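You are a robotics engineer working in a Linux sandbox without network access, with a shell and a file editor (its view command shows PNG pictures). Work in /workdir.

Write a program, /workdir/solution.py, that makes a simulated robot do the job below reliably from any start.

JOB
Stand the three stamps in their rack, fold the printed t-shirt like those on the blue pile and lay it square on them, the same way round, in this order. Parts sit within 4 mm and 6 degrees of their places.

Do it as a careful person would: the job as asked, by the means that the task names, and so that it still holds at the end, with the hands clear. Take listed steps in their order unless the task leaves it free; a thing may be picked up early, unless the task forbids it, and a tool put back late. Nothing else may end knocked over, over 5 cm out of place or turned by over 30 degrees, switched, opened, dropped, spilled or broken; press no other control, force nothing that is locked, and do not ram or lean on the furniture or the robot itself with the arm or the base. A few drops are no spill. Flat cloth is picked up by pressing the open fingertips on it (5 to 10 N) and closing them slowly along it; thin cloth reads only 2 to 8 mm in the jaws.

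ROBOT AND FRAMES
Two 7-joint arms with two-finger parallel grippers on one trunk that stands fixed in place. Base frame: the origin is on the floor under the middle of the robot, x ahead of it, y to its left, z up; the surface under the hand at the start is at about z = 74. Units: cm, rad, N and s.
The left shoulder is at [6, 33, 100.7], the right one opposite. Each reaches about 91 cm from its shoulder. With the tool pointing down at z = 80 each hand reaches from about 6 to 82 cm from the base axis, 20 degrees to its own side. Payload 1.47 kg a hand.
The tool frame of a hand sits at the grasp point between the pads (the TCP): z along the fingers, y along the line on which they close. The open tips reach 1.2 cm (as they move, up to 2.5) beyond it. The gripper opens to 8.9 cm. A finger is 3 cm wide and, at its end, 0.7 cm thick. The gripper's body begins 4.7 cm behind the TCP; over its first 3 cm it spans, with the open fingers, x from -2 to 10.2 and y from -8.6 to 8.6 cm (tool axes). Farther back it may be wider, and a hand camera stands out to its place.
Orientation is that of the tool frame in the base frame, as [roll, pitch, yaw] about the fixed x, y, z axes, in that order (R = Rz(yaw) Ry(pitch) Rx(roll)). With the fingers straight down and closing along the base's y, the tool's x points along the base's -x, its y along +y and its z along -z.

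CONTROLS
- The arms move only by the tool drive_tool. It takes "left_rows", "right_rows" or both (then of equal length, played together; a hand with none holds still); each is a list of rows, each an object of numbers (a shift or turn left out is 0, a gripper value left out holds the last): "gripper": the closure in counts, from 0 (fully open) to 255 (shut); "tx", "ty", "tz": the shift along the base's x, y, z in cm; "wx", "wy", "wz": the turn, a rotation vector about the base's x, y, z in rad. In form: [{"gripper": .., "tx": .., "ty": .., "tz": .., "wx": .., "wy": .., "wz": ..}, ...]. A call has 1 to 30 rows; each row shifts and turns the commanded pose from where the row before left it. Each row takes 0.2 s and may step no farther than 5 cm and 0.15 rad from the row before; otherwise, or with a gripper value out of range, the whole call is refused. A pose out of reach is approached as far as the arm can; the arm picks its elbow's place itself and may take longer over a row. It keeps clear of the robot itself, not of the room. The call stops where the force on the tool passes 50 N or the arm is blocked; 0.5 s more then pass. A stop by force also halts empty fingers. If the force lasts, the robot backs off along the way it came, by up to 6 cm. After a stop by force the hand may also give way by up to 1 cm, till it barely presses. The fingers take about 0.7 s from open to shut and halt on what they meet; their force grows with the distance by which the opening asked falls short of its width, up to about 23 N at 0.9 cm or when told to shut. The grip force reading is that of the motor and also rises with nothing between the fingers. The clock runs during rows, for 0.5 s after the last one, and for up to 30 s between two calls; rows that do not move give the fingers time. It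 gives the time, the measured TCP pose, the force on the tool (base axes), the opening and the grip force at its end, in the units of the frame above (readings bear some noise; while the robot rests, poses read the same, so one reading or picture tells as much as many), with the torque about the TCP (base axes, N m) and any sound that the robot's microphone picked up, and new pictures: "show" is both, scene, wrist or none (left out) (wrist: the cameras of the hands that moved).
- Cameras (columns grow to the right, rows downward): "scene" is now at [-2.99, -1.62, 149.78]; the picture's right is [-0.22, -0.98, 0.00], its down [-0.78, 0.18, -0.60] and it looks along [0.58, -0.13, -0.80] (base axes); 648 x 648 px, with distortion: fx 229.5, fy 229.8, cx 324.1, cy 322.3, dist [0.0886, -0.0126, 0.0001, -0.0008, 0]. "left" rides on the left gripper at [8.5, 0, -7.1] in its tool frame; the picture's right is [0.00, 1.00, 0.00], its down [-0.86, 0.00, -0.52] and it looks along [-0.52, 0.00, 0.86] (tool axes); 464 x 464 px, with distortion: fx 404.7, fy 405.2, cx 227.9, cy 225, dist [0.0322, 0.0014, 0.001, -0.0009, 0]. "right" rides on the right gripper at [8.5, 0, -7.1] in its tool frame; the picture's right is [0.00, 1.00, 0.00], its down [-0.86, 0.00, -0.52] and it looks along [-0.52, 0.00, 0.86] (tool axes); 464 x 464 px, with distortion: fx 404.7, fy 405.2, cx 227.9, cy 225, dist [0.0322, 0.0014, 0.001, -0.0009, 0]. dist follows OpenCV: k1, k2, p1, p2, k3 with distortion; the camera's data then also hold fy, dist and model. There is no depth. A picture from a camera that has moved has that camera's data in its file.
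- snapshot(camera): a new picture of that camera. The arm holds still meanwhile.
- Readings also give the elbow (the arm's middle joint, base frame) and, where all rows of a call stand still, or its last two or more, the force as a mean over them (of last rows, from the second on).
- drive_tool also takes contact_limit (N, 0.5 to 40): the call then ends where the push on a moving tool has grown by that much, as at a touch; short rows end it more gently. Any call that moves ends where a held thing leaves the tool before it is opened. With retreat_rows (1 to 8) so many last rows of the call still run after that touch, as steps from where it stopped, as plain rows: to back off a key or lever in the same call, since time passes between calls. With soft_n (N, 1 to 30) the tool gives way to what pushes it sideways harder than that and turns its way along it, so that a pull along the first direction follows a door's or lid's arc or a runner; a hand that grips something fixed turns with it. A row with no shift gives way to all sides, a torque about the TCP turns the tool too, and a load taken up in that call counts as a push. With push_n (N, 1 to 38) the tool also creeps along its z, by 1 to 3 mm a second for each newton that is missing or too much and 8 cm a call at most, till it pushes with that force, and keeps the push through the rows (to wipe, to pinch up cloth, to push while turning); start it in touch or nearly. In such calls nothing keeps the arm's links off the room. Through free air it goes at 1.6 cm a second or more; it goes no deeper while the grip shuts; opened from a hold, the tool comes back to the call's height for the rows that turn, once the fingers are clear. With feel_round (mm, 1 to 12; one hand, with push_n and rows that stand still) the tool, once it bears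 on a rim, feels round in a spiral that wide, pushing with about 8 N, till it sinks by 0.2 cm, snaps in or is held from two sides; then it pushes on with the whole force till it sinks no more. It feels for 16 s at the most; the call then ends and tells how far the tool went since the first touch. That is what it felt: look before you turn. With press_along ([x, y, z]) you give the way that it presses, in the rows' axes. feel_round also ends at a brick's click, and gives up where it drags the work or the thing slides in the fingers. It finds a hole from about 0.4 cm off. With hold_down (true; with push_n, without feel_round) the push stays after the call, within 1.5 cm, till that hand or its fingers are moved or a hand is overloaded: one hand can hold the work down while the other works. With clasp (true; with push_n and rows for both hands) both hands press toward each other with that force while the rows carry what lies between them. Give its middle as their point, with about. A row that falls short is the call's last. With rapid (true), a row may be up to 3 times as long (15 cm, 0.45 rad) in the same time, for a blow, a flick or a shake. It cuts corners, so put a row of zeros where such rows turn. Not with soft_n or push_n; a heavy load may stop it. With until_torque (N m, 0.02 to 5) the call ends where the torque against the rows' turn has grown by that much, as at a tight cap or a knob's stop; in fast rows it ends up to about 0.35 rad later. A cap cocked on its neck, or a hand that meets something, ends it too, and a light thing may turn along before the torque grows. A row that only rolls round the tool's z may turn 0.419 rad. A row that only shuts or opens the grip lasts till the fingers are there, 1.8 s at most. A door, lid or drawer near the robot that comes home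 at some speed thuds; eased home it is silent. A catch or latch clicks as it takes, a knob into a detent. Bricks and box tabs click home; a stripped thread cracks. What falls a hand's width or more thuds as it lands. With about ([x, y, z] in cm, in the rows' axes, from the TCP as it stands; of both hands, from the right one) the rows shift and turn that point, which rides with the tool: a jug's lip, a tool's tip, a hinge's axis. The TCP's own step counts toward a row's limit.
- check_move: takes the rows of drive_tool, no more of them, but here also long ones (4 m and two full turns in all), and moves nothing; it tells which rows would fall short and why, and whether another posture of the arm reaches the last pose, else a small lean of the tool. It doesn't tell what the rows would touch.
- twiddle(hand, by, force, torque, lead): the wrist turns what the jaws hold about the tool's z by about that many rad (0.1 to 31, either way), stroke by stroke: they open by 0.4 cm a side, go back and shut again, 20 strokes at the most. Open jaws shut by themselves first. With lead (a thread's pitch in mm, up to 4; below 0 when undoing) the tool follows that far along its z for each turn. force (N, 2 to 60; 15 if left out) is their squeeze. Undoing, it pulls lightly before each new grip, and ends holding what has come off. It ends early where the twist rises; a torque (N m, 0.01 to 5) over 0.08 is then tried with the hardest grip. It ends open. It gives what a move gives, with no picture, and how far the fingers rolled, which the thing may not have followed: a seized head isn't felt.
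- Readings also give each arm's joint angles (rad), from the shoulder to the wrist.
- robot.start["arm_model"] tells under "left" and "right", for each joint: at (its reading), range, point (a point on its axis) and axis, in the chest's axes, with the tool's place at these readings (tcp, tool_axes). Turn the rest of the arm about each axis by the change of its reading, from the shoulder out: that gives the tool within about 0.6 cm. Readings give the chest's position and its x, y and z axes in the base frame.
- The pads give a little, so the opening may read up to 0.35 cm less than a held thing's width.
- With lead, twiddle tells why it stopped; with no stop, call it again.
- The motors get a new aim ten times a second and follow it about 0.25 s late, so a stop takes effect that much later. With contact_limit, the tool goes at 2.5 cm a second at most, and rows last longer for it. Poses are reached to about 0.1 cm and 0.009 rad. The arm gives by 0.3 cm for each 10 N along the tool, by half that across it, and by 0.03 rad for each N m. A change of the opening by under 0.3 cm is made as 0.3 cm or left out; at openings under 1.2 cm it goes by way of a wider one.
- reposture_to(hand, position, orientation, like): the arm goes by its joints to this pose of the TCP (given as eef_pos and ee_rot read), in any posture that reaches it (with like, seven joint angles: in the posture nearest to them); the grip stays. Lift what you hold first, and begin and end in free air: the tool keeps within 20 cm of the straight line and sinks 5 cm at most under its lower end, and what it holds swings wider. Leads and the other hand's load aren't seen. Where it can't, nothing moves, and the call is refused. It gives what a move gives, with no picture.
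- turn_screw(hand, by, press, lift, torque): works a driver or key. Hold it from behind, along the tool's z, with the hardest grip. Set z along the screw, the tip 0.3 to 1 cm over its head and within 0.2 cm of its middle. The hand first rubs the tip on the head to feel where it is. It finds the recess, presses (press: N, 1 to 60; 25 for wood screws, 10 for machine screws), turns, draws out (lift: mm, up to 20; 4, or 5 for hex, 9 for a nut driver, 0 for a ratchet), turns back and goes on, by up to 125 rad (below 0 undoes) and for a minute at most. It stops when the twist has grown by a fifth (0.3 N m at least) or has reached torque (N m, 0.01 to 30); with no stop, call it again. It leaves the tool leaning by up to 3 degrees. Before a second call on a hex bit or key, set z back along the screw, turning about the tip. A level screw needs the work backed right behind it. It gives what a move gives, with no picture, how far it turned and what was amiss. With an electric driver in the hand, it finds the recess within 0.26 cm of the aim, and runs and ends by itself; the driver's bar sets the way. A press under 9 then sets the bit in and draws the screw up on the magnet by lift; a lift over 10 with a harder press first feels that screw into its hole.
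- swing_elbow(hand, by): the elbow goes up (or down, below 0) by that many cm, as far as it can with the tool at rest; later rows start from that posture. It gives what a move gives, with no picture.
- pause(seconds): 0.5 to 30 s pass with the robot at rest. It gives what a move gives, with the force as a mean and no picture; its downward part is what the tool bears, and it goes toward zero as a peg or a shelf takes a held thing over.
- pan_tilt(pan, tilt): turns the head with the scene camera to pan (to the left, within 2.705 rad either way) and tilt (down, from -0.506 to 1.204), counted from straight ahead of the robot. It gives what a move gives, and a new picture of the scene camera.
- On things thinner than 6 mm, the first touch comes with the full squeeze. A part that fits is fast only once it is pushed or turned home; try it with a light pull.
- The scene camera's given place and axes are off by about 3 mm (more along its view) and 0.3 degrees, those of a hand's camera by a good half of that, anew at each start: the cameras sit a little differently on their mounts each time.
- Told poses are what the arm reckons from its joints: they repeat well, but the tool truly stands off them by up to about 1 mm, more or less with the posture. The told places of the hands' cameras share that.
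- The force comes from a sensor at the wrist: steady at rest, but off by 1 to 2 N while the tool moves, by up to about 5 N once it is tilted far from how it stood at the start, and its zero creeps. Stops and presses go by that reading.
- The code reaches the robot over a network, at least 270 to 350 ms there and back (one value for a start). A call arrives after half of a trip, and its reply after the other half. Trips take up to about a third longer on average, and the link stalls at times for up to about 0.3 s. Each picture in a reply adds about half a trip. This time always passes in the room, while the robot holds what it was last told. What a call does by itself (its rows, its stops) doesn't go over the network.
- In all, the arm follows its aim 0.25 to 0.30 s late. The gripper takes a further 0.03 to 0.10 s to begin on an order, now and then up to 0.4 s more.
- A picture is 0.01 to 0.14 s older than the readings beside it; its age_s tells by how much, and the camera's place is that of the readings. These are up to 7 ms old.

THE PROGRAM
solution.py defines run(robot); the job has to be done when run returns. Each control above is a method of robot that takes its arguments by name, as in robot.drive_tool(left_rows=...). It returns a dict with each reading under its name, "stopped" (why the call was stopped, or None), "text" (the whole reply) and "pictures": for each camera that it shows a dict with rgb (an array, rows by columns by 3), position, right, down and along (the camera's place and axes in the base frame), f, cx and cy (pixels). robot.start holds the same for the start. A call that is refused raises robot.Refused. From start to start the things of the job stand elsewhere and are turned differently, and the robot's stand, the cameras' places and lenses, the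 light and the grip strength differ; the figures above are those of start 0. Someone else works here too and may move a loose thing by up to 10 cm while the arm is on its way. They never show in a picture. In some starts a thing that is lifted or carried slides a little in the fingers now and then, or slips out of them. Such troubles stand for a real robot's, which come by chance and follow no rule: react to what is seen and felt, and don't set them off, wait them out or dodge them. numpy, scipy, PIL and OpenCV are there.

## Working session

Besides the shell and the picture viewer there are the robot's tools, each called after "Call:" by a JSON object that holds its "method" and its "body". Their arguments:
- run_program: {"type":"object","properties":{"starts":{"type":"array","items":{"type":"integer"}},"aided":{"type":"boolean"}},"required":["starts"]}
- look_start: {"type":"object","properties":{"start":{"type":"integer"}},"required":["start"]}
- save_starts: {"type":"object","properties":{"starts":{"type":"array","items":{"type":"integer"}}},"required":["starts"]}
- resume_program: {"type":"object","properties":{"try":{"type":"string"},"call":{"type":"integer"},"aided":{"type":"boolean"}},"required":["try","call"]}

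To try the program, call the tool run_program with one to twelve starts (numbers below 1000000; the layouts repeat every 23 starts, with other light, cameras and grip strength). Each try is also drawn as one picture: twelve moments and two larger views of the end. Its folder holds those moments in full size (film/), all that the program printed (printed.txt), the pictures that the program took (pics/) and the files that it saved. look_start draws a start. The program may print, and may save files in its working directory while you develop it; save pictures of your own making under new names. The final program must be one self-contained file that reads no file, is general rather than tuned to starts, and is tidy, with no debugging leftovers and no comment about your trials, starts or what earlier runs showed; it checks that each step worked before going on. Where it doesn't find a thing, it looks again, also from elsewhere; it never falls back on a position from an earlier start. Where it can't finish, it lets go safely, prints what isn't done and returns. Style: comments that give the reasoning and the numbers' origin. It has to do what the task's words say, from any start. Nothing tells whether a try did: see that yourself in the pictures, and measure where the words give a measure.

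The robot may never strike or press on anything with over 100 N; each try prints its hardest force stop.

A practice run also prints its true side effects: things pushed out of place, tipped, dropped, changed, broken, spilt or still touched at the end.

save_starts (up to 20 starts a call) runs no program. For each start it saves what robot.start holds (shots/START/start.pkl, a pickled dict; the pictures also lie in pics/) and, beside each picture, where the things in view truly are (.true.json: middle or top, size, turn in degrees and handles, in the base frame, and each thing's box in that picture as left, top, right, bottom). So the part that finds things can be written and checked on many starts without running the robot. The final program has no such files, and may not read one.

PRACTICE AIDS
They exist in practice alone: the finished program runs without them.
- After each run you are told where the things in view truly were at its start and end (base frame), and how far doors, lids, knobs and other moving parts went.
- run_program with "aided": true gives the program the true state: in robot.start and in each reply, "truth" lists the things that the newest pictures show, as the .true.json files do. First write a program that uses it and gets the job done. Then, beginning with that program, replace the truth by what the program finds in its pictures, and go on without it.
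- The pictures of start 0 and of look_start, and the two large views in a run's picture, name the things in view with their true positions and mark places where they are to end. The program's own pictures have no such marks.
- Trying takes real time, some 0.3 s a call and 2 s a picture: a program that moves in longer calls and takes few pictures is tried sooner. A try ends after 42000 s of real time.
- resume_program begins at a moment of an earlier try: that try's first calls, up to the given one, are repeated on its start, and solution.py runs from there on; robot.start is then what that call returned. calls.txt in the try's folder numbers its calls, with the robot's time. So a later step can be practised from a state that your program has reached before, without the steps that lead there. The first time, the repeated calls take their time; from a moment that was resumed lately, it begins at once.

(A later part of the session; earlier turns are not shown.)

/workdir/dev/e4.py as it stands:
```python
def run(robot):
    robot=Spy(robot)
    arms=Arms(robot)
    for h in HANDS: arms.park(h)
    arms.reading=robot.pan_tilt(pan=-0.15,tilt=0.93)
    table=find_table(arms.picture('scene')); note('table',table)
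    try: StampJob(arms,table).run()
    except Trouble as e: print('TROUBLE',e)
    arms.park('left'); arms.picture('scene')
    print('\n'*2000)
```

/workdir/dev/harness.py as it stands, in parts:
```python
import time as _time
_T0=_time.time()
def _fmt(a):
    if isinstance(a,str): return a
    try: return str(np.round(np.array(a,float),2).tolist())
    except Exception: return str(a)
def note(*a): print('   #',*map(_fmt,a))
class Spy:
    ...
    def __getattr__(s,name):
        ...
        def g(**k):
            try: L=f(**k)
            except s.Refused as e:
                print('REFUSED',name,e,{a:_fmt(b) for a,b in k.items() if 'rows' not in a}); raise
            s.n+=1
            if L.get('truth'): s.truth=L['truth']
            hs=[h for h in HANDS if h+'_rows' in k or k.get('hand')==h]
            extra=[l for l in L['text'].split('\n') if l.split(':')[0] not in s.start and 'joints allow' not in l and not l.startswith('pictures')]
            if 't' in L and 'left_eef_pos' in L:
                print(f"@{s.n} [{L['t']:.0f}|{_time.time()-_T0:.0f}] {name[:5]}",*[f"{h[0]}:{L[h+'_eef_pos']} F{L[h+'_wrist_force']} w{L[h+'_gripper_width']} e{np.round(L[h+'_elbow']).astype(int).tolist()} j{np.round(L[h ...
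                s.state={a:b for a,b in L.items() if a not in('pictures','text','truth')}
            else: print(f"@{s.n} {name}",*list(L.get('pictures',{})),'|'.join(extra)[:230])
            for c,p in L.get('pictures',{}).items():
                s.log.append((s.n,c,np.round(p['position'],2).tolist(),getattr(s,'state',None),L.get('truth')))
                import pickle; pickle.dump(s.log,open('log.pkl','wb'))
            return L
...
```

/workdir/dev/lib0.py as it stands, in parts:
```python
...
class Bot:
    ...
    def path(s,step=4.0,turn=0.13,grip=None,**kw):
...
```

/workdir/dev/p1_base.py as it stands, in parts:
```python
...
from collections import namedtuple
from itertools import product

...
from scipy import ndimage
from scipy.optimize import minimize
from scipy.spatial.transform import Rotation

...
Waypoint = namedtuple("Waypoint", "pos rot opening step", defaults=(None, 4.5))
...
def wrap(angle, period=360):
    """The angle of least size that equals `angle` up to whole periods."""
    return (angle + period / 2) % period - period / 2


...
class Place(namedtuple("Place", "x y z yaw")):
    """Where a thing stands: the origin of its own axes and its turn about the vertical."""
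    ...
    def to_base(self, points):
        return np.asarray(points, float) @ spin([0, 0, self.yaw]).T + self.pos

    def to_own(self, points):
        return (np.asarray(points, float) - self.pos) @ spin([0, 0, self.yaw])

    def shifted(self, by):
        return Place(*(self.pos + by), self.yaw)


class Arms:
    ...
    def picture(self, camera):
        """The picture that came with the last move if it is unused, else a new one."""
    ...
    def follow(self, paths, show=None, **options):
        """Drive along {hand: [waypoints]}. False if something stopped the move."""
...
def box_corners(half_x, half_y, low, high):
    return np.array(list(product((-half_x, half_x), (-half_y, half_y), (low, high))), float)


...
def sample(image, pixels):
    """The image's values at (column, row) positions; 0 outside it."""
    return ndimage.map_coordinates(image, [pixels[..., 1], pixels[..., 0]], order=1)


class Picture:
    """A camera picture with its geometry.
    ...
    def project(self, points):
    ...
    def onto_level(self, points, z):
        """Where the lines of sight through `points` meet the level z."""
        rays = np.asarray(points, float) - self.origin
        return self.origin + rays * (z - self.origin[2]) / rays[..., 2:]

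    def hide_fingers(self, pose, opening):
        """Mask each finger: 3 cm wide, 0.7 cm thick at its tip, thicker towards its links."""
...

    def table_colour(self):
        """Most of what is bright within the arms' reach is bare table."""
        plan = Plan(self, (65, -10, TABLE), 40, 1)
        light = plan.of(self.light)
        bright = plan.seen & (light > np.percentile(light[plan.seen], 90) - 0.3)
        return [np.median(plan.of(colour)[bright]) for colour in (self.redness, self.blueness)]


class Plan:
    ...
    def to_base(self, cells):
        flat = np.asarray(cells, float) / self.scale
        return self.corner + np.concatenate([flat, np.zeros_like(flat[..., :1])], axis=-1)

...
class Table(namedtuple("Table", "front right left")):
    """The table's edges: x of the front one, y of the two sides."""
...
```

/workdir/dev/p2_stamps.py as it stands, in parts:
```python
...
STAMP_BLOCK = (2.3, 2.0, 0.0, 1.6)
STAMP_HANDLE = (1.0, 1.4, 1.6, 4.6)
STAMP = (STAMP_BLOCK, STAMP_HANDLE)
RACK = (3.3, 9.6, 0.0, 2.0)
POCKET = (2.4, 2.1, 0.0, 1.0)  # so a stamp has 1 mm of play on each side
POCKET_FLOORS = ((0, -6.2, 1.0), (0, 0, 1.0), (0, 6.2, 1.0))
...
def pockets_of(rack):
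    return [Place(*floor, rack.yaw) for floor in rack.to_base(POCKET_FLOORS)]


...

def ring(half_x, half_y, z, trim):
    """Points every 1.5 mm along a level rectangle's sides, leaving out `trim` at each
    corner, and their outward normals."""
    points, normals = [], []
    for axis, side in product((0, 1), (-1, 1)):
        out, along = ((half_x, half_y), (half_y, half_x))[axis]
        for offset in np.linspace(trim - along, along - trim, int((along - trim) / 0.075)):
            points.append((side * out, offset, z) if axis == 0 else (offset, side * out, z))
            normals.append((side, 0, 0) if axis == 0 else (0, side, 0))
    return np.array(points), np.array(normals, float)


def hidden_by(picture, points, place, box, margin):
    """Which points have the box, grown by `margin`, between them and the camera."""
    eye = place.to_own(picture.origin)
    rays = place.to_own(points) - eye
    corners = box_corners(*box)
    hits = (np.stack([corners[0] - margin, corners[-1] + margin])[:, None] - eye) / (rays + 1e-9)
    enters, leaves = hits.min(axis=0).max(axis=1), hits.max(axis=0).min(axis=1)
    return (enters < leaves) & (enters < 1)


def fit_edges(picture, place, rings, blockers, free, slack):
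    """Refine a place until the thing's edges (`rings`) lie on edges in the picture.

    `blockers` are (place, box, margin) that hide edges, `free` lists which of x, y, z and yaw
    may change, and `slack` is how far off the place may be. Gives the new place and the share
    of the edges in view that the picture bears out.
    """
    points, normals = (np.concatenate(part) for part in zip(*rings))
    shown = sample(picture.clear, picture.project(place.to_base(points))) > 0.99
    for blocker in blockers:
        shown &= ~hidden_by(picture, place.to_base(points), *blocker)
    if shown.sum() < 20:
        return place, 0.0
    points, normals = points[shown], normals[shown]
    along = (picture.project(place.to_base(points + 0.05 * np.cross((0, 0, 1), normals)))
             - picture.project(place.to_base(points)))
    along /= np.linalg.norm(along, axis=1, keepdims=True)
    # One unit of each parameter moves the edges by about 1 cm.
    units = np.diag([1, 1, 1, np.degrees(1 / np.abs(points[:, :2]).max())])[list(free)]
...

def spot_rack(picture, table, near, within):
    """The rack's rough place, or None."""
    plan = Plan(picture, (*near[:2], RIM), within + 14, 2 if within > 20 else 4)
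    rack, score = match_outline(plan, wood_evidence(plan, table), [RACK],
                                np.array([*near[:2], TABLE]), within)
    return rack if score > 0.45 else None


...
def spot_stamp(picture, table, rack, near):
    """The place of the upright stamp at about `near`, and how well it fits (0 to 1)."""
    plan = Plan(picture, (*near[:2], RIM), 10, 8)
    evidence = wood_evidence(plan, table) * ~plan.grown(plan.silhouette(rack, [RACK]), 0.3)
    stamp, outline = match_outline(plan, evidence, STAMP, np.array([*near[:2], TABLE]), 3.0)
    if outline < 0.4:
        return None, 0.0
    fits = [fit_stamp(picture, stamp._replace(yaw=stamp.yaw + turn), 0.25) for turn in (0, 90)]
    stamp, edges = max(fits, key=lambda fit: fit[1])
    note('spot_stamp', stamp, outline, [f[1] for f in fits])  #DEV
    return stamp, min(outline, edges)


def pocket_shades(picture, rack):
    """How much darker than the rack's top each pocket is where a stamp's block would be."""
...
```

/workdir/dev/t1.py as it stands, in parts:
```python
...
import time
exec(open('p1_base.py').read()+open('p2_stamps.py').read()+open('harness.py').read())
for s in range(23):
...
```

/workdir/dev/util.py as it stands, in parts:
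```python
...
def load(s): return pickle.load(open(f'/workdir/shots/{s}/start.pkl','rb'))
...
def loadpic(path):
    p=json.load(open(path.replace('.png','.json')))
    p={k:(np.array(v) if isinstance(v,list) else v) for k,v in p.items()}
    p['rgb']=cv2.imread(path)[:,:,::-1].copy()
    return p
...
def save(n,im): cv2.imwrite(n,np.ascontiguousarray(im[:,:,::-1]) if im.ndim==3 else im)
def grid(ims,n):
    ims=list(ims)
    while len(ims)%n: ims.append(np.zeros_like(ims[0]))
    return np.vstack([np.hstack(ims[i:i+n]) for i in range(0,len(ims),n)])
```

Call:
{"method": "run_program", "body": {"starts": [5,11,12,16], "aided": true}}

```text
start 5: the program ran to its end; ended at 267 s after 148 calls; force stops 2, the hardest at 56 N; side effects: none; picture: runs/007_start5/film.png
truly, at the start (base frame, cm): stamp rack middle [73.0, 28.8, 75.0], turned 97.0 degrees; carved stamp middle [49.8, 31.0, 76.3], turned -42.0 degrees; carved stamp middle [47.8, 14.5, 76.3], turned -64.0 degrees; carved stamp middle [58.1, 35.7, 76.3], turned -4.0 degrees; printed t-shirt middle [65.1, -10.0, 74.2], its own corners (two of the hem, then the upper outer ends) [[42.0, 6.7, 74.2], [42.0, -26.6, 74.2], [76.6, -35.2, 74.3], [76.6, 15.2, 74.3]], the middle of its top edge [85.4, -10.0, 74.2], 100% lying open
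truly, at the end (base frame, cm): stamp rack middle [73.1, 28.7, 75.0], turned 97.0 degrees; carved stamp middle [79.2, 29.5, 77.3], turned -83.0 degrees; carved stamp middle [73.6, 28.7, 77.8], turned -83.0 degrees; carved stamp middle [66.2, 28.0, 77.6], turned -88.0 degrees; printed t-shirt middle [65.1, -10.0, 74.2], its own corners (two of the hem, then the upper outer ends) [[42.0, 6.7, 74.2], [42.0, -26.6, 74.2], [76.6, -35.2, 74.3], [76.6, 15.2, 74.3]], the middle of its top edge [85.4, -10.0, 74.2], 100% lying open; folded blue t-shirt middle [56.0, -43.9, 77.1], turned -99.0 degrees
napshot left taken
@145 [262|259] repos l:[72.69, 32.31, 93.55] F[0.0, 0.3, -0.7] w4.2 e[29, 41, 118] j[-0.5, 0.8, 0.5, 1.2, 0.2, 1.2, -1.6] stops so far: 3, the hardest at 56 N
@146 snapshot left taken
   # rack [73.16, 28.75, 74.0, 97.15] 0.53 [0.22, 0.01, 0.04]
TROUBLE only 0 of the stamps are in the rack
@147 [267|263] repos l:[36.04, 36.01, 116.05] F[-0.5, 0.0, 0.1] w4.2 e[-4, 32, 129] j[-0.1, -0.5, -0.0, 2.0, -0.0, 1.7, -1.7] stops so far: 3, the hardest at 56 N
@148 snapshot scene taken

start 11: the program ran to its end; ended at 260 s after 153 calls; force stops 0; side effects: none; picture: runs/007_start11/film.png
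truly, at the start (base frame, cm): stamp rack middle [74.0, 19.0, 75.0], turned 53.0 degrees; carved stamp middle [49.0, -3.5, 76.3], turned -133.0 degrees; carved stamp middle [57.9, 0.8, 76.3], turned 102.0 degrees; carved stamp middle [68.4, -9.0, 76.3], turned 162.0 degrees; printed t-shirt middle [70.1, -30.0, 74.2], its own corners (two of the hem, then the upper outer ends) [[47.0, -13.3, 74.2], [47.0, -46.6, 74.2], [81.6, -55.2, 74.3], [81.6, -4.8, 74.3]], the middle of its top edge [90.4, -30.0, 74.2], 100% lying open
truly, at the end (base frame, cm): stamp rack middle [74.1, 19.1, 75.0], turned 53.0 degrees; carved stamp middle [74.3, 19.5, 77.9], turned -127.0 degrees; carved stamp middle [79.2, 15.6, 77.8], turned 53.0 degrees; carved stamp middle [73.8, 17.9, 82.2], turned -119.0 degrees; printed t-shirt middle [70.1, -30.0, 74.2], its own corners (two of the hem, then the upper outer ends) [[47.0, -13.3, 74.2], [47.0, -46.6, 74.2], [81.6, -55.2, 74.3], [81.6, -4.8, 74.3]], the middle of its top edge [90.4, -30.0, 74.2], 100% lying open
8] w4.22 e[28, 31, 120] j[-0.0, 0.7, 0.5, 1.1, 0.3, 0.9, -1.3] 
@149 snapshot left taken
@150 [256|245] repos l:[71.26, 23.22, 93.25] F[0.3, 0.3, 0.0] w4.22 e[31, 38, 116] j[-0.3, 0.9, 0.5, 1.0, 0.1, 1.4, -2.2] 
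@151 snapshot left taken
   # rack [74.08, 19.33, 74.0, 53.09] 0.58 [0.44, 0.39, 0.08]
TROUBLE only 2 of the stamps are in the rack
@152 [260|247] repos l:[35.97, 35.93, 116.03] F[0.5, -0.1, -0.1] w4.22 e[-4, 32, 129] j[-0.1, -0.5, -0.0, 2.0, -0.0, 1.7, -1.7] 
@153 snapshot scene taken

start 12: the program ran to its end; ended at 249 s after 148 calls; force stops 0; side effects: none; picture: runs/007_start12/film.png
truly, at the start (base frame, cm): stamp rack middle [60.7, 19.5, 75.0], turned -86.0 degrees; carved stamp middle [54.4, -5.2, 76.3], turned 171.0 degrees; carved stamp middle [57.5, 3.8, 76.3], turned -52.0 degrees; carved stamp middle [65.1, 4.8, 76.3], turned 38.0 degrees; printed t-shirt middle [70.1, -30.0, 74.2], its own corners (two of the hem, then the upper outer ends) [[47.0, -13.3, 74.2], [47.0, -46.6, 74.2], [81.6, -55.2, 74.3], [81.6, -4.8, 74.3]], the middle of its top edge [90.4, -30.0, 74.2], 100% lying open
truly, at the end (base frame, cm): stamp rack middle [60.7, 19.5, 75.0], turned -86.0 degrees; carved stamp middle [54.6, 19.8, 78.3], turned -86.0 degrees; carved stamp middle [66.9, 19.9, 77.3], turned -85.0 degrees; carved stamp middle [60.7, 20.1, 78.3], turned 96.0 degrees; printed t-shirt middle [70.1, -30.0, 74.2], its own corners (two of the hem, then the upper outer ends) [[47.0, -13.3, 74.2], [47.0, -46.6, 74.2], [81.6, -55.2, 74.3], [81.6, -4.8, 74.3]], the middle of its top edge [90.4, -30.0, 74.2], 100% lying open
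-0.2] w3.4 e[28, 31, 120] j[-0.1, 0.7, 0.6, 1.1, 0.2, 0.9, -1.2] 
@144 snapshot left taken
@145 [245|227] repos l:[60.14, 23.19, 93.49] F[-0.4, 0.4, 0.0] w3.4 e[19, 35, 127] j[-0.3, 0.3, 0.3, 1.9, 0.5, 1.0, -1.8] 
@146 snapshot left taken
   # rack [60.46, 19.5, 74.0, 93.95] 0.59 [0.41, 0.35, 0.23]
TROUBLE only 1 of the stamps are in the rack
@147 [248|231] repos l:[36.05, 35.98, 115.95] F[-0.2, 0.2, -0.1] w3.4 e[-4, 32, 129] j[-0.1, -0.5, -0.0, 2.0, -0.0, 1.7, -1.7] 
@148 snapshot scene taken

start 16: the program ran to its end; ended at 249 s after 149 calls; force stops 0; side effects: none; picture: runs/007_start16/film.png
truly, at the start (base frame, cm): stamp rack middle [68.9, 18.3, 75.0], turned 54.0 degrees; carved stamp middle [49.3, 23.2, 76.3], turned 99.0 degrees; carved stamp middle [41.3, 29.0, 76.3], turned 113.0 degrees; carved stamp middle [42.4, 15.2, 76.3], turned -172.0 degrees; printed t-shirt middle [60.1, -20.0, 74.2], its own corners (two of the hem, then the upper outer ends) [[37.0, -3.3, 74.2], [37.0, -36.6, 74.2], [71.6, -45.2, 74.3], [71.6, 5.2, 74.3]], the middle of its top edge [80.4, -20.0, 74.2], 100% lying open
truly, at the end (base frame, cm): stamp rack middle [68.9, 18.3, 75.0], turned 54.0 degrees; carved stamp middle [74.8, 15.3, 78.3], turned 53.0 degrees; carved stamp middle [68.9, 18.4, 77.3], turned 54.0 degrees; carved stamp middle [64.1, 22.2, 77.8], turned -125.0 degrees; printed t-shirt middle [60.1, -20.0, 74.2], its own corners (two of the hem, then the upper outer ends) [[37.0, -3.3, 74.2], [37.0, -36.6, 74.2], [71.6, -45.2, 74.3], [71.6, 5.2, 74.3]], the middle of its top edge [80.4, -20.0, 74.2], 100% lying open; folded blue t-shirt middle [50.1, -60.8, 77.1], turned -74.0 degrees
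] w3.41 e[25, 32, 124] j[-0.0, 0.5, 0.4, 1.2, 0.3, 1.1, -1.2] 
@145 snapshot left taken
@146 [245|238] repos l:[67.79, 22.05, 93.52] F[-0.1, -0.3, 0.0] w3.41 e[29, 37, 119] j[-0.3, 0.8, 0.5, 1.2, 0.2, 1.4, -2.2] 
@147 snapshot left taken
   # rack [69.48, 19.07, 74.0, 54.26] 0.49 [0.33, 0.35, 0.25]
TROUBLE only 0 of the stamps are in the rack
@148 [248|242] repos l:[35.97, 35.98, 116.0] F[-0.2, 0.1, -0.1] w3.41 e[-5, 32, 129] j[-0.1, -0.5, -0.0, 2.0, -0.0, 1.7, -1.7] 
@149 snapshot scene taken
```

```bash
cd /workdir/dev; grep . ../runs/007_start11/printed.txt | cut -c1-190 | head -48; ls ../runs/007_start11
```

```text
@1 [3|2] repos l:[36.0, 35.94, 115.92] F[0.2, 0.1, 0.0] w8.87 e[-4, 32, 129] j[-0.1, -0.5, -0.0, 2.0, -0.0, 1.7, -1.7] 
@2 [6|4] repos r:[35.95, -47.94, 116.02] F[0.5, 0.4, -0.2] w8.87 e[-1, -30, 130] j[-0.4, -0.4, -0.0, 1.9, -0.0, 1.7, -2.0] 
@3 [8|6] pan_t scene 
   # table [43.3, -109.0, 31.0]
@4 snapshot scene taken
@5 [11|9] repos l:[71.65, 23.4, 93.27] F[-0.4, 0.5, 0.5] w8.87 e[31, 37, 117] j[-0.2, 0.8, 0.4, 1.0, 0.2, 1.4, -2.3] 
@6 snapshot left taken
   # rack [73.95, 19.23, 74.0, 52.93] 0.64 [0.26, 0.19, 0.22]
@7 [15|12] repos l:[35.98, 36.0, 115.98] F[0.0, 0.0, 0.0] w8.87 e[-4, 32, 129] j[-0.1, -0.5, -0.0, 2.0, -0.0, 1.7, -1.7] 
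@8 snapshot scene taken
@9 [18|15] repos l:[57.78, 5.05, 92.53] F[0.0, 0.3, -0.2] w8.87 e[20, 31, 127] j[0.0, 0.3, 0.4, 1.9, 0.5, 0.8, -1.5] 
@10 snapshot left taken
   # spot_stamp [57.73, 1.01, 74.0, 103.52] 0.82 [0.61, 0.5]
   # grip 0.0 90.0 0.0 -22.0
@11 [23|19] repos l:[57.21, 0.94, 89.82] F[-0.3, 0.0, 0.0] w8.87 e[18, 23, 126] j[0.7, 0.4, -0.1, 1.9, -0.4, 0.7, 1.2] 
@12 [25|21] drive l:[57.27, 0.83, 83.8] F[-0.4, 0.0, 0.4] w3.77 e[20, 22, 125] j[0.7, 0.5, -0.1, 1.9, -0.5, 0.6, 1.2] left 
   # pick [57.79, 0.71, 74.0, 102.1] 0.68
@13 [27|23] drive l:[57.37, 0.58, 78.75] F[-0.4, -0.1, 0.2] w3.77 e[22, 21, 123] j[0.7, 0.6, -0.1, 1.9, -0.6, 0.5, 1.3] left 
   # pick [57.78, 0.7, 74.0, 102.0] 0.53
@14 [30|25] drive l:[57.38, 0.59, 78.75] F[-0.4, 0.0, -0.1] w2.01 e[22, 21, 123] j[0.7, 0.6, -0.1, 1.9, -0.6, 0.5, 1.3] left_mean force: [-0.46, 0.03, 0.04]|right_mean force: [0.07, 0.13, -0
   # held 2.01 2.0
@15 [34|30] drive l:[78.49, 15.84, 85.07] F[-0.7, 0.3, -0.4] w2.01 e[32, 33, 115] j[-0.1, 0.9, 0.4, 1.2, -0.2, 0.7, -0.4] left 
   # sight [74.23, 19.56, 74.08, 53.63] 0.49 stamp [0.0, -0.13, 0.08, 1.08] 0.6 off [0.38, 0.41, -5.32] -0.44
@16 [36|33] drive l:[78.88, 16.27, 81.24] F[-0.7, 0.4, -0.2] w2.01 e[33, 33, 113] j[-0.1, 1.0, 0.4, 1.2, -0.2, 0.6, -0.4] left 
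   # sight [74.09, 19.57, 73.05, 53.12] 0.53 stamp [-0.06, 0.1, -0.95, 0.68] 0.57 off [-0.11, -0.28, -1.49] -0.08
@17 [38|34] drive l:[78.88, 16.25, 81.25] F[-0.5, 0.3, 0.1] w3.4 e[33, 33, 113] j[-0.1, 1.0, 0.4, 1.2, -0.2, 0.6, -0.4] left_mean force: [-0.54, 0.21, 0.02]|right_mean force: [0.06, 0.11, -0
@18 [39|35] drive l:[78.85, 16.21, 85.22] F[-0.2, 0.3, -0.8] w3.4 e[32, 33, 115] j[-0.1, 0.9, 0.4, 1.2, -0.2, 0.7, -0.4] 
@19 [40|36] drive l:[78.86, 16.24, 90.01] F[-0.5, 0.2, -0.5] w3.4 e[31, 33, 117] j[-0.1, 0.8, 0.4, 1.2, -0.2, 0.8, -0.4] 
@20 [44|38] repos l:[71.42, 23.46, 93.26] F[0.3, 0.0, -0.2] w3.4 e[31, 37, 117] j[-0.2, 0.8, 0.4, 1.0, 0.2, 1.4, -2.3] 
@21 snapshot left taken
   # rack [73.94, 19.23, 74.0, 52.9] 0.61 [0.55, 0.17, 0.19]
@22 [47|41] repos l:[36.02, 36.02, 115.99] F[0.3, -0.1, 0.2] w3.4 e[-4, 32, 129] j[-0.1, -0.5, -0.0, 2.0, -0.0, 1.7, -1.7] 
@23 snapshot scene taken
@24 [49|43] repos l:[49.3, 0.54, 92.58] F[-0.1, 0.6, 0.1] w3.4 e[16, 30, 129] j[0.1, 0.2, 0.4, 2.1, 0.6, 0.8, -1.6] 
@25 snapshot left taken
   # spot_stamp [48.91, -3.38, 74.0, 47.6] 0.87 [0.64, 0.5]
   # grip 1.0 90.0 0.0 0.0
@26 [53|46] repos l:[48.93, -3.42, 89.55] F[0.2, 0.2, 0.2] w3.4 e[17, 22, 126] j[0.9, 0.4, -0.2, 1.8, 0.1, 1.0, -0.1] 
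@27 [54|48] drive l:[48.93, -3.31, 83.53] F[0.2, 0.1, 0.6] w3.81 e[18, 21, 125] j[0.8, 0.5, -0.2, 1.8, 0.1, 0.9, -0.1] left 
   # pick [48.9, -3.57, 74.0, 47.24] 0.52
@28 [56|50] drive l:[48.92, -3.64, 78.49] F[0.3, -0.1, 0.1] w3.81 e[20, 19, 123] j[0.8, 0.6, -0.1, 1.8, 0.1, 0.8, -0.1] left 
   # pick [48.74, -3.44, 74.0, 47.15] 0.53
@29 [59|52] drive l:[48.89, -3.6, 78.47] F[0.4, 0.0, 0.4] w2.01 e[20, 19, 123] j[0.8, 0.6, -0.1, 1.8, 0.1, 0.8, -0.1] left_mean force: [0.28, -0.07, 0.2]|right_mean force: [0.2, 0.12, -0.26]
   # held 2.01 2.0
@30 [64|58] drive l:[73.91, 19.19, 84.89] F[0.3, 0.3, -0.2] w2.01 e[32, 26, 113] j[0.3, 1.0, -0.2, 1.0, 0.2, 1.2, -0.5] left 
   # sight [74.42, 19.63, 74.18, 53.24] 0.36 stamp [0.03, -0.2, 0.18, 0.04] 0.42 off [0.64, 0.49, -5.42] 0.1
@31 [66|61] drive l:[74.59, 19.66, 81.02] F[0.1, 0.0, -0.4] w2.01 e[33, 26, 112] j[0.3, 1.0, -0.2, 0.9, 0.2, 1.2, -0.5] left 
   # sight [74.42, 19.63, 74.11, 53.18] 0.49 stamp [0.06, -0.21, 0.11, 2.57] 0.51 off [-0.07, 0.04, -1.55] -2.5
calls.txt
film
film.png
log.pkl
pics
printed.txt
solution.py
```

```bash
cd /workdir/dev; python3 - <<'E'
s=open('harness.py').read()
s=s.replace("_T0=_time.time()\n","_T0=_time.time()\nimport os as _os, builtins as _b\ndef print(*a):\n    if _os.path.exists('harness.py'): return _b.print(*a)\n    with open('log.txt','a') as f: _b.print(*a,file=f)\n")
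s=s.replace("and not l.startswith('pictures')","and not l.startswith('pictures') and 'mean force' not in l and l!='taken'")
open('harness.py','w').write(s)
E
sed -i '/2000/d' e4.py
cat >> util.py <<'E'
def runpics(run):
    """[(call no, camera, pic dict, state, truth)]"""
    R=glob.glob(f'/workdir/runs/{run}')[0]
    log=pickle.load(open(R+'/log.pkl','rb')); out=[]
    fs={c:[f for f in sorted(glob.glob(R+f'/pics/*_{c}.png')) if '/000_' not in f] for c in ('left','right','scene')}
    for n,c,pos,st,tr in log: out.append((n,c,fs[c].pop(0),st,tr))
    return R,out
E
cat > t2.py <<'E'
from util import *
exec(open('p1_base.py').read()+open('p2_stamps.py').read()+open('harness.py').read())
ims=[]
for run in ('007_start11','007_start16'):
    R,L=runpics(run); tc=Picture(loadpic(R+'/pics/000_left.png')).table_colour(); k=0
    for n,c,f,st,tr in L:
        if c!='left' or st['left_gripper_force']<10: continue
        k+=1
        if k>4: break
        d=loadpic(f); P=Picture(d,tc); pose=Waypoint(np.array(st['left_eef_pos']),Rotation.from_euler('xyz',st['left_ee_rot']).as_matrix()); P.hide_fingers(pose,st['left_gripper_width'])
        t=[t for t in tr if t['name']=='stamp rack'][0]; rack=Place(*t['centre'][:2],74,t['yaw'])
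        im=(255*(d['rgb']/255.)**.7).astype(np.uint8).copy()
        pts=np.vstack([ring(3.3,9.6,2,.1)[0][::4]]+[ring(2.4,2.1,1,.1)[0][::4]+fl for fl in POCKET_FLOORS])
        for u,v in P.project(rack.to_base(pts)): cv2.circle(im,(int(u),int(v)),1,(0,255,0),-1)
        cv2.drawContours(im,cv2.findContours((P.clear<.5).astype(np.uint8),0,1)[0],-1,(255,0,0),1)
        ims.append(cv2.resize(im,(380,380),interpolation=cv2.INTER_AREA))
save('a.png',grid(ims,4))
E
python3 t2.py
```

```text
(no output)
```

View /workdir/dev/a.png

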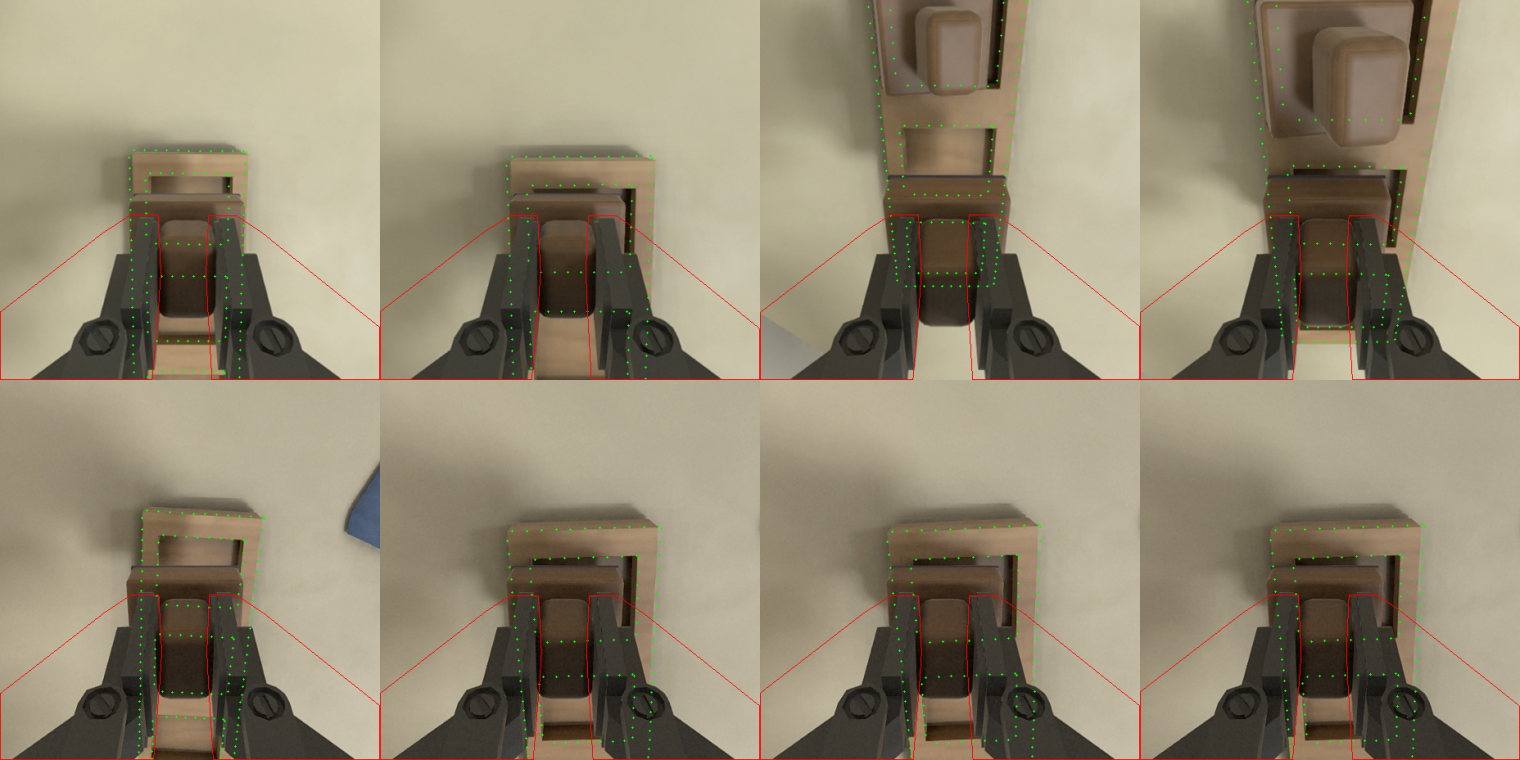

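```bash
cd /workdir/dev; python3 - <<'E'
s=open('p2_stamps.py').read()
a=s.index('def ring('); b=s.index('def spot_rack')
s=s[:a]+'''def ring(half_x, half_y, z, trim):
    """Edge marks every 1.5 mm along a level rectangle's sides, leaving out `trim` at each
    corner. A mark is two points close together, which give its place and direction."""
    marks = []
    for side in (-1, 1):
        marks += [[(side * half_x, y, z), (side * half_x, y + 0.05, z)]
                  for y in np.arange(trim - half_y, half_y - trim, 0.15)]
        marks += [[(x, side * half_y, z), (x + 0.05, side * half_y, z)]
                  for x in np.arange(trim - half_x, half_x - trim, 0.15)]
    return np.array(marks)


def hidden_by(picture, points, place, box, margin):
    """Which points have the box, grown by `margin`, between them and the camera."""
    eye = place.to_own(picture.origin)
    rays = place.to_own(points) - eye
    corners = box_corners(*box)
    hits = (np.stack([corners[0] - margin, corners[-1] + margin])[:, None] - eye) / (rays + 1e-9)
    enters, leaves = hits.min(axis=0).max(axis=1), hits.max(axis=0).min(axis=1)
    return (enters < leaves) & (enters < 1)


def stamp_marks(picture, stamp):
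    """The stamp's edges that the camera sees. The block's are rounded by about 1.5 mm and the
    handle's by 4 mm, so they show a third of that inside the boxes."""
    marks = stamp.to_base(np.concatenate([
        ring(2.27, 1.97, 0.03, 0.25), ring(2.26, 1.96, 1.55, 0.25), ring(0.92, 1.32, 4.45, 0.45)]))
    return marks[~hidden_by(picture, marks[:, 0], stamp, STAMP_BLOCK, -0.07)
                 & ~hidden_by(picture, marks[:, 0], stamp, STAMP_HANDLE, -0.2)]


def rack_marks(picture, rack, stamps=()):
    """The rack's edges that the camera sees: its top and foot, the pockets' rims and floors."""
    marks = rack.to_base(np.concatenate([ring(*RACK[:2], z, 0.15) for z in RACK[2:]]))
    marks = [marks[~hidden_by(picture, marks[:, 0], rack, RACK, -0.01)]]
    for pocket in pockets_of(rack):
        floor, rim = (pocket.to_base(ring(*POCKET[:2], z, 0.15)) for z in POCKET[2:])
        at_rim = pocket.to_own(picture.onto_level(floor[:, 0], rim[0, 0, 2]))
        marks += [rim, floor[(np.abs(at_rim[:, :2]) < POCKET[:2]).all(axis=1)]]
    marks = np.concatenate(marks)
    for stamp, box in product(stamps, STAMP):
        marks = marks[~hidden_by(picture, marks[:, 0], stamp, box, 0.25)]
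    return marks


def fit_edges(picture, place, marks, slack, turn_slack=0.0):
    """Shift a thing by up to `slack` and turn it by up to `turn_slack` until its edge marks lie
    on the picture's edges. Gives the new place and the edges' mean strength there (0 to 1)."""
    marks = marks[sample(picture.clear, picture.project(marks[:, 0])) > 0.99]
    if len(marks) < 20:
        return place, 0.0
    along = np.diff(picture.project(marks), axis=1)[:, 0]
    along /= np.linalg.norm(along, axis=1, keepdims=True)
    own = place.to_own(marks[:, 0])
    # A first grid of 1.5 pixels cannot step over an edge; two finer ones follow.
    step = 1.5 * np.linalg.norm(place.pos - picture.origin) / picture.focal[0]
    turn_step = np.degrees(step / np.abs(own[:, :2]).max())
    counts = int(np.ceil(slack / step)), int(np.ceil(turn_slack / turn_step))
    for _ in range(3):
        shifts, turns = (size * np.arange(-count, count + 1)
                         for size, count in zip((step, turn_step), counts))
        shifts = np.array(list(product(shifts, shifts, [0])))
        trials = []
        for turn in turns:
            turned = place._replace(yaw=place.yaw + turn)
            pixels = picture.project(turned.to_base(own) + shifts[:, None])
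            strengths = picture.edge_strength(pixels, along).mean(axis=1)
            trials.append((strengths.max(), turned.shifted(shifts[strengths.argmax()])))
        strength, place = max(trials)
        step, turn_step, counts = step / 3, turn_step / 3, (2, 2 if turn_slack else 0)
    return place, strength


def fit_stamp(picture, stamp, slack, turn_slack=0.0):
    return fit_edges(picture, stamp, stamp_marks(picture, stamp), slack, turn_slack)


'''+s[b:]
s=s.replace("stamp.yaw + turn), 0.25) for","stamp.yaw + turn), 0.3, 6) for")
open('p2_stamps.py','w').write(s)
s=open('p1_base.py').read()
s=s.replace("from scipy.optimize import minimize\n","").replace("from itertools","from functools import cached_property\nfrom itertools")
s=s.replace('''    def table_colour(self):''','''    @cached_property
    def slopes(self):
        """Slopes (across, down) of lightness and redness. The broad slopes are taken off,
        because shadows have soft edges and things sharp ones."""
        return [[ndimage.gaussian_filter(image, 1.1, order=order)
                 - ndimage.gaussian_filter(image, 4.0, order=order) for order in ((0, 1), (1, 0))]
                for image in (self.light, 2 * self.redness)]

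    def edge_strength(self, pixels, along):
        """From 0 to 1, for edges in the directions `along`. It levels off at steps of more
        than about a fifth, so that no single strong edge rules a fit."""
        power = sum((sample(across, pixels) * along[:, 1] - sample(down, pixels) * along[:, 0]) ** 2
                    for across, down in self.slopes)
        return power ** 0.75 / (power ** 0.75 + 0.045 ** 1.5)

    def table_colour(self):''')
open('p1_base.py','w').write(s)
E
cat > t3.py <<'E'
from util import *
import sys
exec(open('p1_base.py').read()+open('p2_stamps.py').read()+open('harness.py').read())
def pics(run,cam='left'):
    R,L=runpics(run); tc=Picture(loadpic(R+f'/pics/000_{cam}.png')).table_colour()
    for n,c,f,st,tr in L:
        if c!=cam: continue
        d=loadpic(f); P=Picture(d,tc); P.rgb=d['rgb']; pose=None
        if cam!='scene':
            pose=Waypoint(np.array(st[cam+'_eef_pos']),Rotation.from_euler('xyz',st[cam+'_ee_rot']).as_matrix()); P.hide_fingers(pose,st[cam+'_gripper_width'])
        yield n,P,pose,st,tr
def draw(P,*ms):
    im=(255*(P.rgb/255.)**.7).astype(np.uint8).copy()
    for m,col in zip(ms,((0,255,0),(255,0,0))):
        for u,v in P.project(m[::2,0]):
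            if 0<=u<463 and 0<=v<463: im[int(round(v)),int(round(u))]=col
    return im
if __name__=='__main__':
  ims=[]
  for run in ('007_start5','007_start11','007_start12','007_start16'):
    k=0;kk=0; print(run)
    for n,P,pose,st,tr in pics(run):
        t=[t for t in tr if t['name']=='stamp rack'][0]; rack=Place(*t['centre'][:2],74,t['yaw'])
        S=[Place(*t['centre'][:2],t['centre'][2]-2.3,t['yaw']) for t in tr if t['name']=='carved stamp']
        if st['left_gripper_force']>10:
            k+=1
            if k>5: continue
            h=min(S,key=lambda s:np.linalg.norm(s.pos-pose.pos))
            m=rack_marks(P,rack,S); m=m[np.linalg.norm(m[:,0,:2]-h.pos[:2],axis=1)<8]
            r,f=fit_edges(P,rack,m,0.5); s,g=fit_stamp(P,h,0.4)
            r2=rack.shifted([2,1.5,0]); f2=fit_edges(P,r2,m+[2,1.5,0],0.5)[1]
            note(n,'rack',(r.pos-rack.pos)[:2]@pose.rot[:2,:2],f,f2,'stamp',(s.pos-h.pos)[:2]@pose.rot[:2,:2],g,'inhand',((s.pos-pose.pos)@pose.rot))
            if k in (2,4): ims.append(draw(P,rack_marks(P,r,S),stamp_marks(P,s))[60:360,60:400])
  save('a.png',grid(ims,4))
E
time python3 t3.py
```

```text
007_start5
   # 15.0 rack [-0.14, 0.24] 0.58 0.16 stamp [0.05, 0.18] 0.52 inhand [-0.86, 0.14, 4.62]
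   # 16.0 rack [-0.13, 0.29] 0.42 0.26 stamp [0.3, 0.2] 0.55 inhand [-0.59, 0.23, 4.68]
   # 18.0 rack [-0.16, 0.16] 0.41 0.1 stamp [0.42, 0.27] 0.4 inhand [-0.41, 0.27, 4.69]
   # 20.0 rack [-0.15, 0.14] 0.4 0.22 stamp [0.4, 0.05] 0.42 inhand [-0.41, 0.09, 4.76]
   # 22.0 rack [-0.16, 0.15] 0.42 0.21 stamp [0.44, -0.13] 0.4 inhand [-0.39, -0.19, 4.68]
007_start11
   # 15.0 rack [-0.14, 0.15] 0.61 0.22 stamp [-0.14, 0.16] 0.63 inhand [-1.29, 0.2, 4.52]
   # 16.0 rack [-0.17, 0.15] 0.6 0.31 stamp [-0.05, 0.08] 0.69 inhand [-1.32, 0.12, 4.58]
   # 30.0 rack [-0.11, 0.11] 0.59 0.09 stamp [-0.2, 0.17] 0.57 inhand [-0.07, 0.19, 4.49]
   # 31.0 rack [-0.25, 0.13] 0.68 0.22 stamp [-0.08, 0.03] 0.54 inhand [-0.04, 0.07, 4.52]
   # 33.0 rack [-0.13, 0.12] 0.65 0.23 stamp [-0.3, 0.01] 0.57 inhand [-0.22, 0.06, 4.5]
007_start12
   # 15.0 rack [-0.21, 0.31] 0.6 0.19 stamp [-0.11, 0.26] 0.62 inhand [0.08, 0.3, 4.46]
   # 16.0 rack [-0.28, 0.3] 0.45 0.13 stamp [-0.14, 0.34] 0.59 inhand [0.07, 0.32, 4.53]
   # 18.0 rack [-0.24, 0.36] 0.44 0.15 stamp [-0.04, 0.33] 0.59 inhand [0.14, 0.29, 4.49]
   # 20.0 rack [-0.28, 0.3] 0.45 0.16 stamp [-0.09, 0.31] 0.61 inhand [0.08, 0.28, 4.49]
   # 22.0 rack [-0.26, 0.3] 0.45 0.16 stamp [-0.03, 0.24] 0.61 inhand [0.13, 0.28, 4.43]
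007_start16
   # 15.0 rack [-0.03, -0.12] 0.56 0.18 stamp [0.07, -0.05] 0.54 inhand [-0.81, 0.04, 4.58]
   # 16.0 rack [-0.05, -0.11] 0.58 0.32 stamp [0.48, -0.11] 0.53 inhand [-0.37, -0.04, 4.71]
   # 18.0 rack [-0.05, -0.1] 0.57 0.28 stamp [0.48, 0.11] 0.56 inhand [-0.38, 0.23, 4.72]
   # 20.0 rack [-0.07, -0.14] 0.59 0.25 stamp [0.42, 0.14] 0.54 inhand [-0.41, 0.24, 4.73]
   # 22.0 rack [-0.01, -0.1] 0.61 0.31 stamp [0.06, 0.03] 0.55 inhand [-0.81, 0.06, 4.66]
real	0m3.826s
user	0m3.844s
sys	0m0.112s
```

View /workdir/dev/a.png

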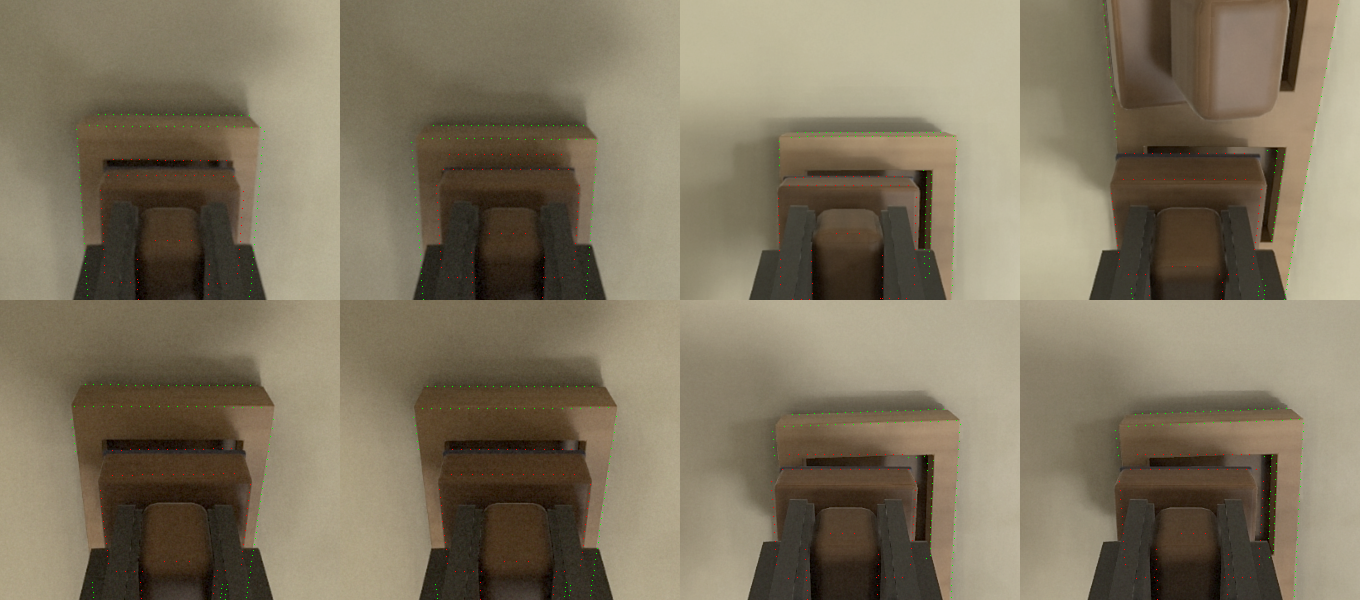

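```bash
cd /workdir/dev; cat > t4.py <<'E'
from t3 import *
import collections
D=collections.defaultdict(list)
for run in sys.argv[1:]:
  for rr in sorted(glob.glob('/workdir/runs/'+run)):
    for n,P,pose,st,tr in pics(rr.split('/')[-1]):
        t=[t for t in tr if t['name']=='stamp rack'][0]; rack=Place(*t['centre'][:2],74,t['yaw'])
        if np.linalg.norm(P.project(rack.pos)-P.centre)>30 or P.origin[2]<100: continue
        S=[Place(*t['centre'][:2],t['centre'][2]-2.3,t['yaw']) for t in tr if t['name']=='carved stamp']
        r=spot_rack(P,Table(0,-200,200),rack,3.0)
        if r is None: print('none',rr,n); continue
        r,f=fit_edges(P,r,rack_marks(P,r),0.7,4)
        D['err'].append([*(r.pos-rack.pos)[:2],wrap(r.yaw-rack.yaw,180),f])
        sh=pocket_shades(P,r)
        for i,p in enumerate(pockets_of(r)):
            d=min(np.linalg.norm(s.pos-p.pos) for s in S)
            k='seated' if d<0.55 else 'rim' if d<3 else 'empty'
            hm=p.to_base(ring(0.92,1.32,4.45,0.45))
            patch=p.to_base(list(product(np.linspace(-1.8,1.8,37),np.linspace(-1.5,1.5,31),[1.0])))
            px=P.project(patch); e=np.maximum(P.edge_strength(px,np.array([[1,0]])),P.edge_strength(px,np.array([[0,1]])))
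            D[k].append([sh[i],fit_edges(P,p,hm,0.1)[1],fit_stamp(P,p,0.1)[1],e.mean(),np.ptp(np.percentile(sample(ndimage.gaussian_filter(P.light,1),px),[5,95]))])
for k,v in D.items(): print(k,len(v),np.percentile(v,[0,10,50,90,100],axis=0).T.round(2).tolist())
E
time python3 t4.py '007*'
```

```text
err 40 [[-0.36, -0.34, -0.03, 0.15, 0.24], [-0.02, -0.01, 0.04, 0.23, 0.25], [-0.47, -0.21, -0.03, 0.35, 0.36], [0.54, 0.55, 0.61, 0.67, 0.75]]
empty 32 [[0.01, 0.07, 0.17, 0.25, 0.29], [0.08, 0.09, 0.19, 0.24, 0.26], [0.48, 0.5, 0.63, 0.69, 0.72], [0.09, 0.1, 0.13, 0.16, 0.2], [0.22, 0.23, 0.25, 0.44, 0.85]]
seated 40 [[0.28, 0.3, 0.42, 0.53, 0.59], [0.41, 0.45, 0.62, 0.71, 0.73], [0.49, 0.5, 0.69, 0.75, 0.78], [0.24, 0.26, 0.31, 0.4, 0.42], [0.36, 0.38, 0.83, 1.2, 1.4]]
rim 48 [[0.04, 0.08, 0.37, 0.42, 0.56], [0.18, 0.21, 0.33, 0.55, 0.71], [0.44, 0.46, 0.58, 0.61, 0.73], [0.25, 0.26, 0.32, 0.48, 0.51], [0.28, 0.33, 0.49, 1.12, 1.43]]
real	0m26.163s
user	0m25.881s
sys	0m0.448s
```

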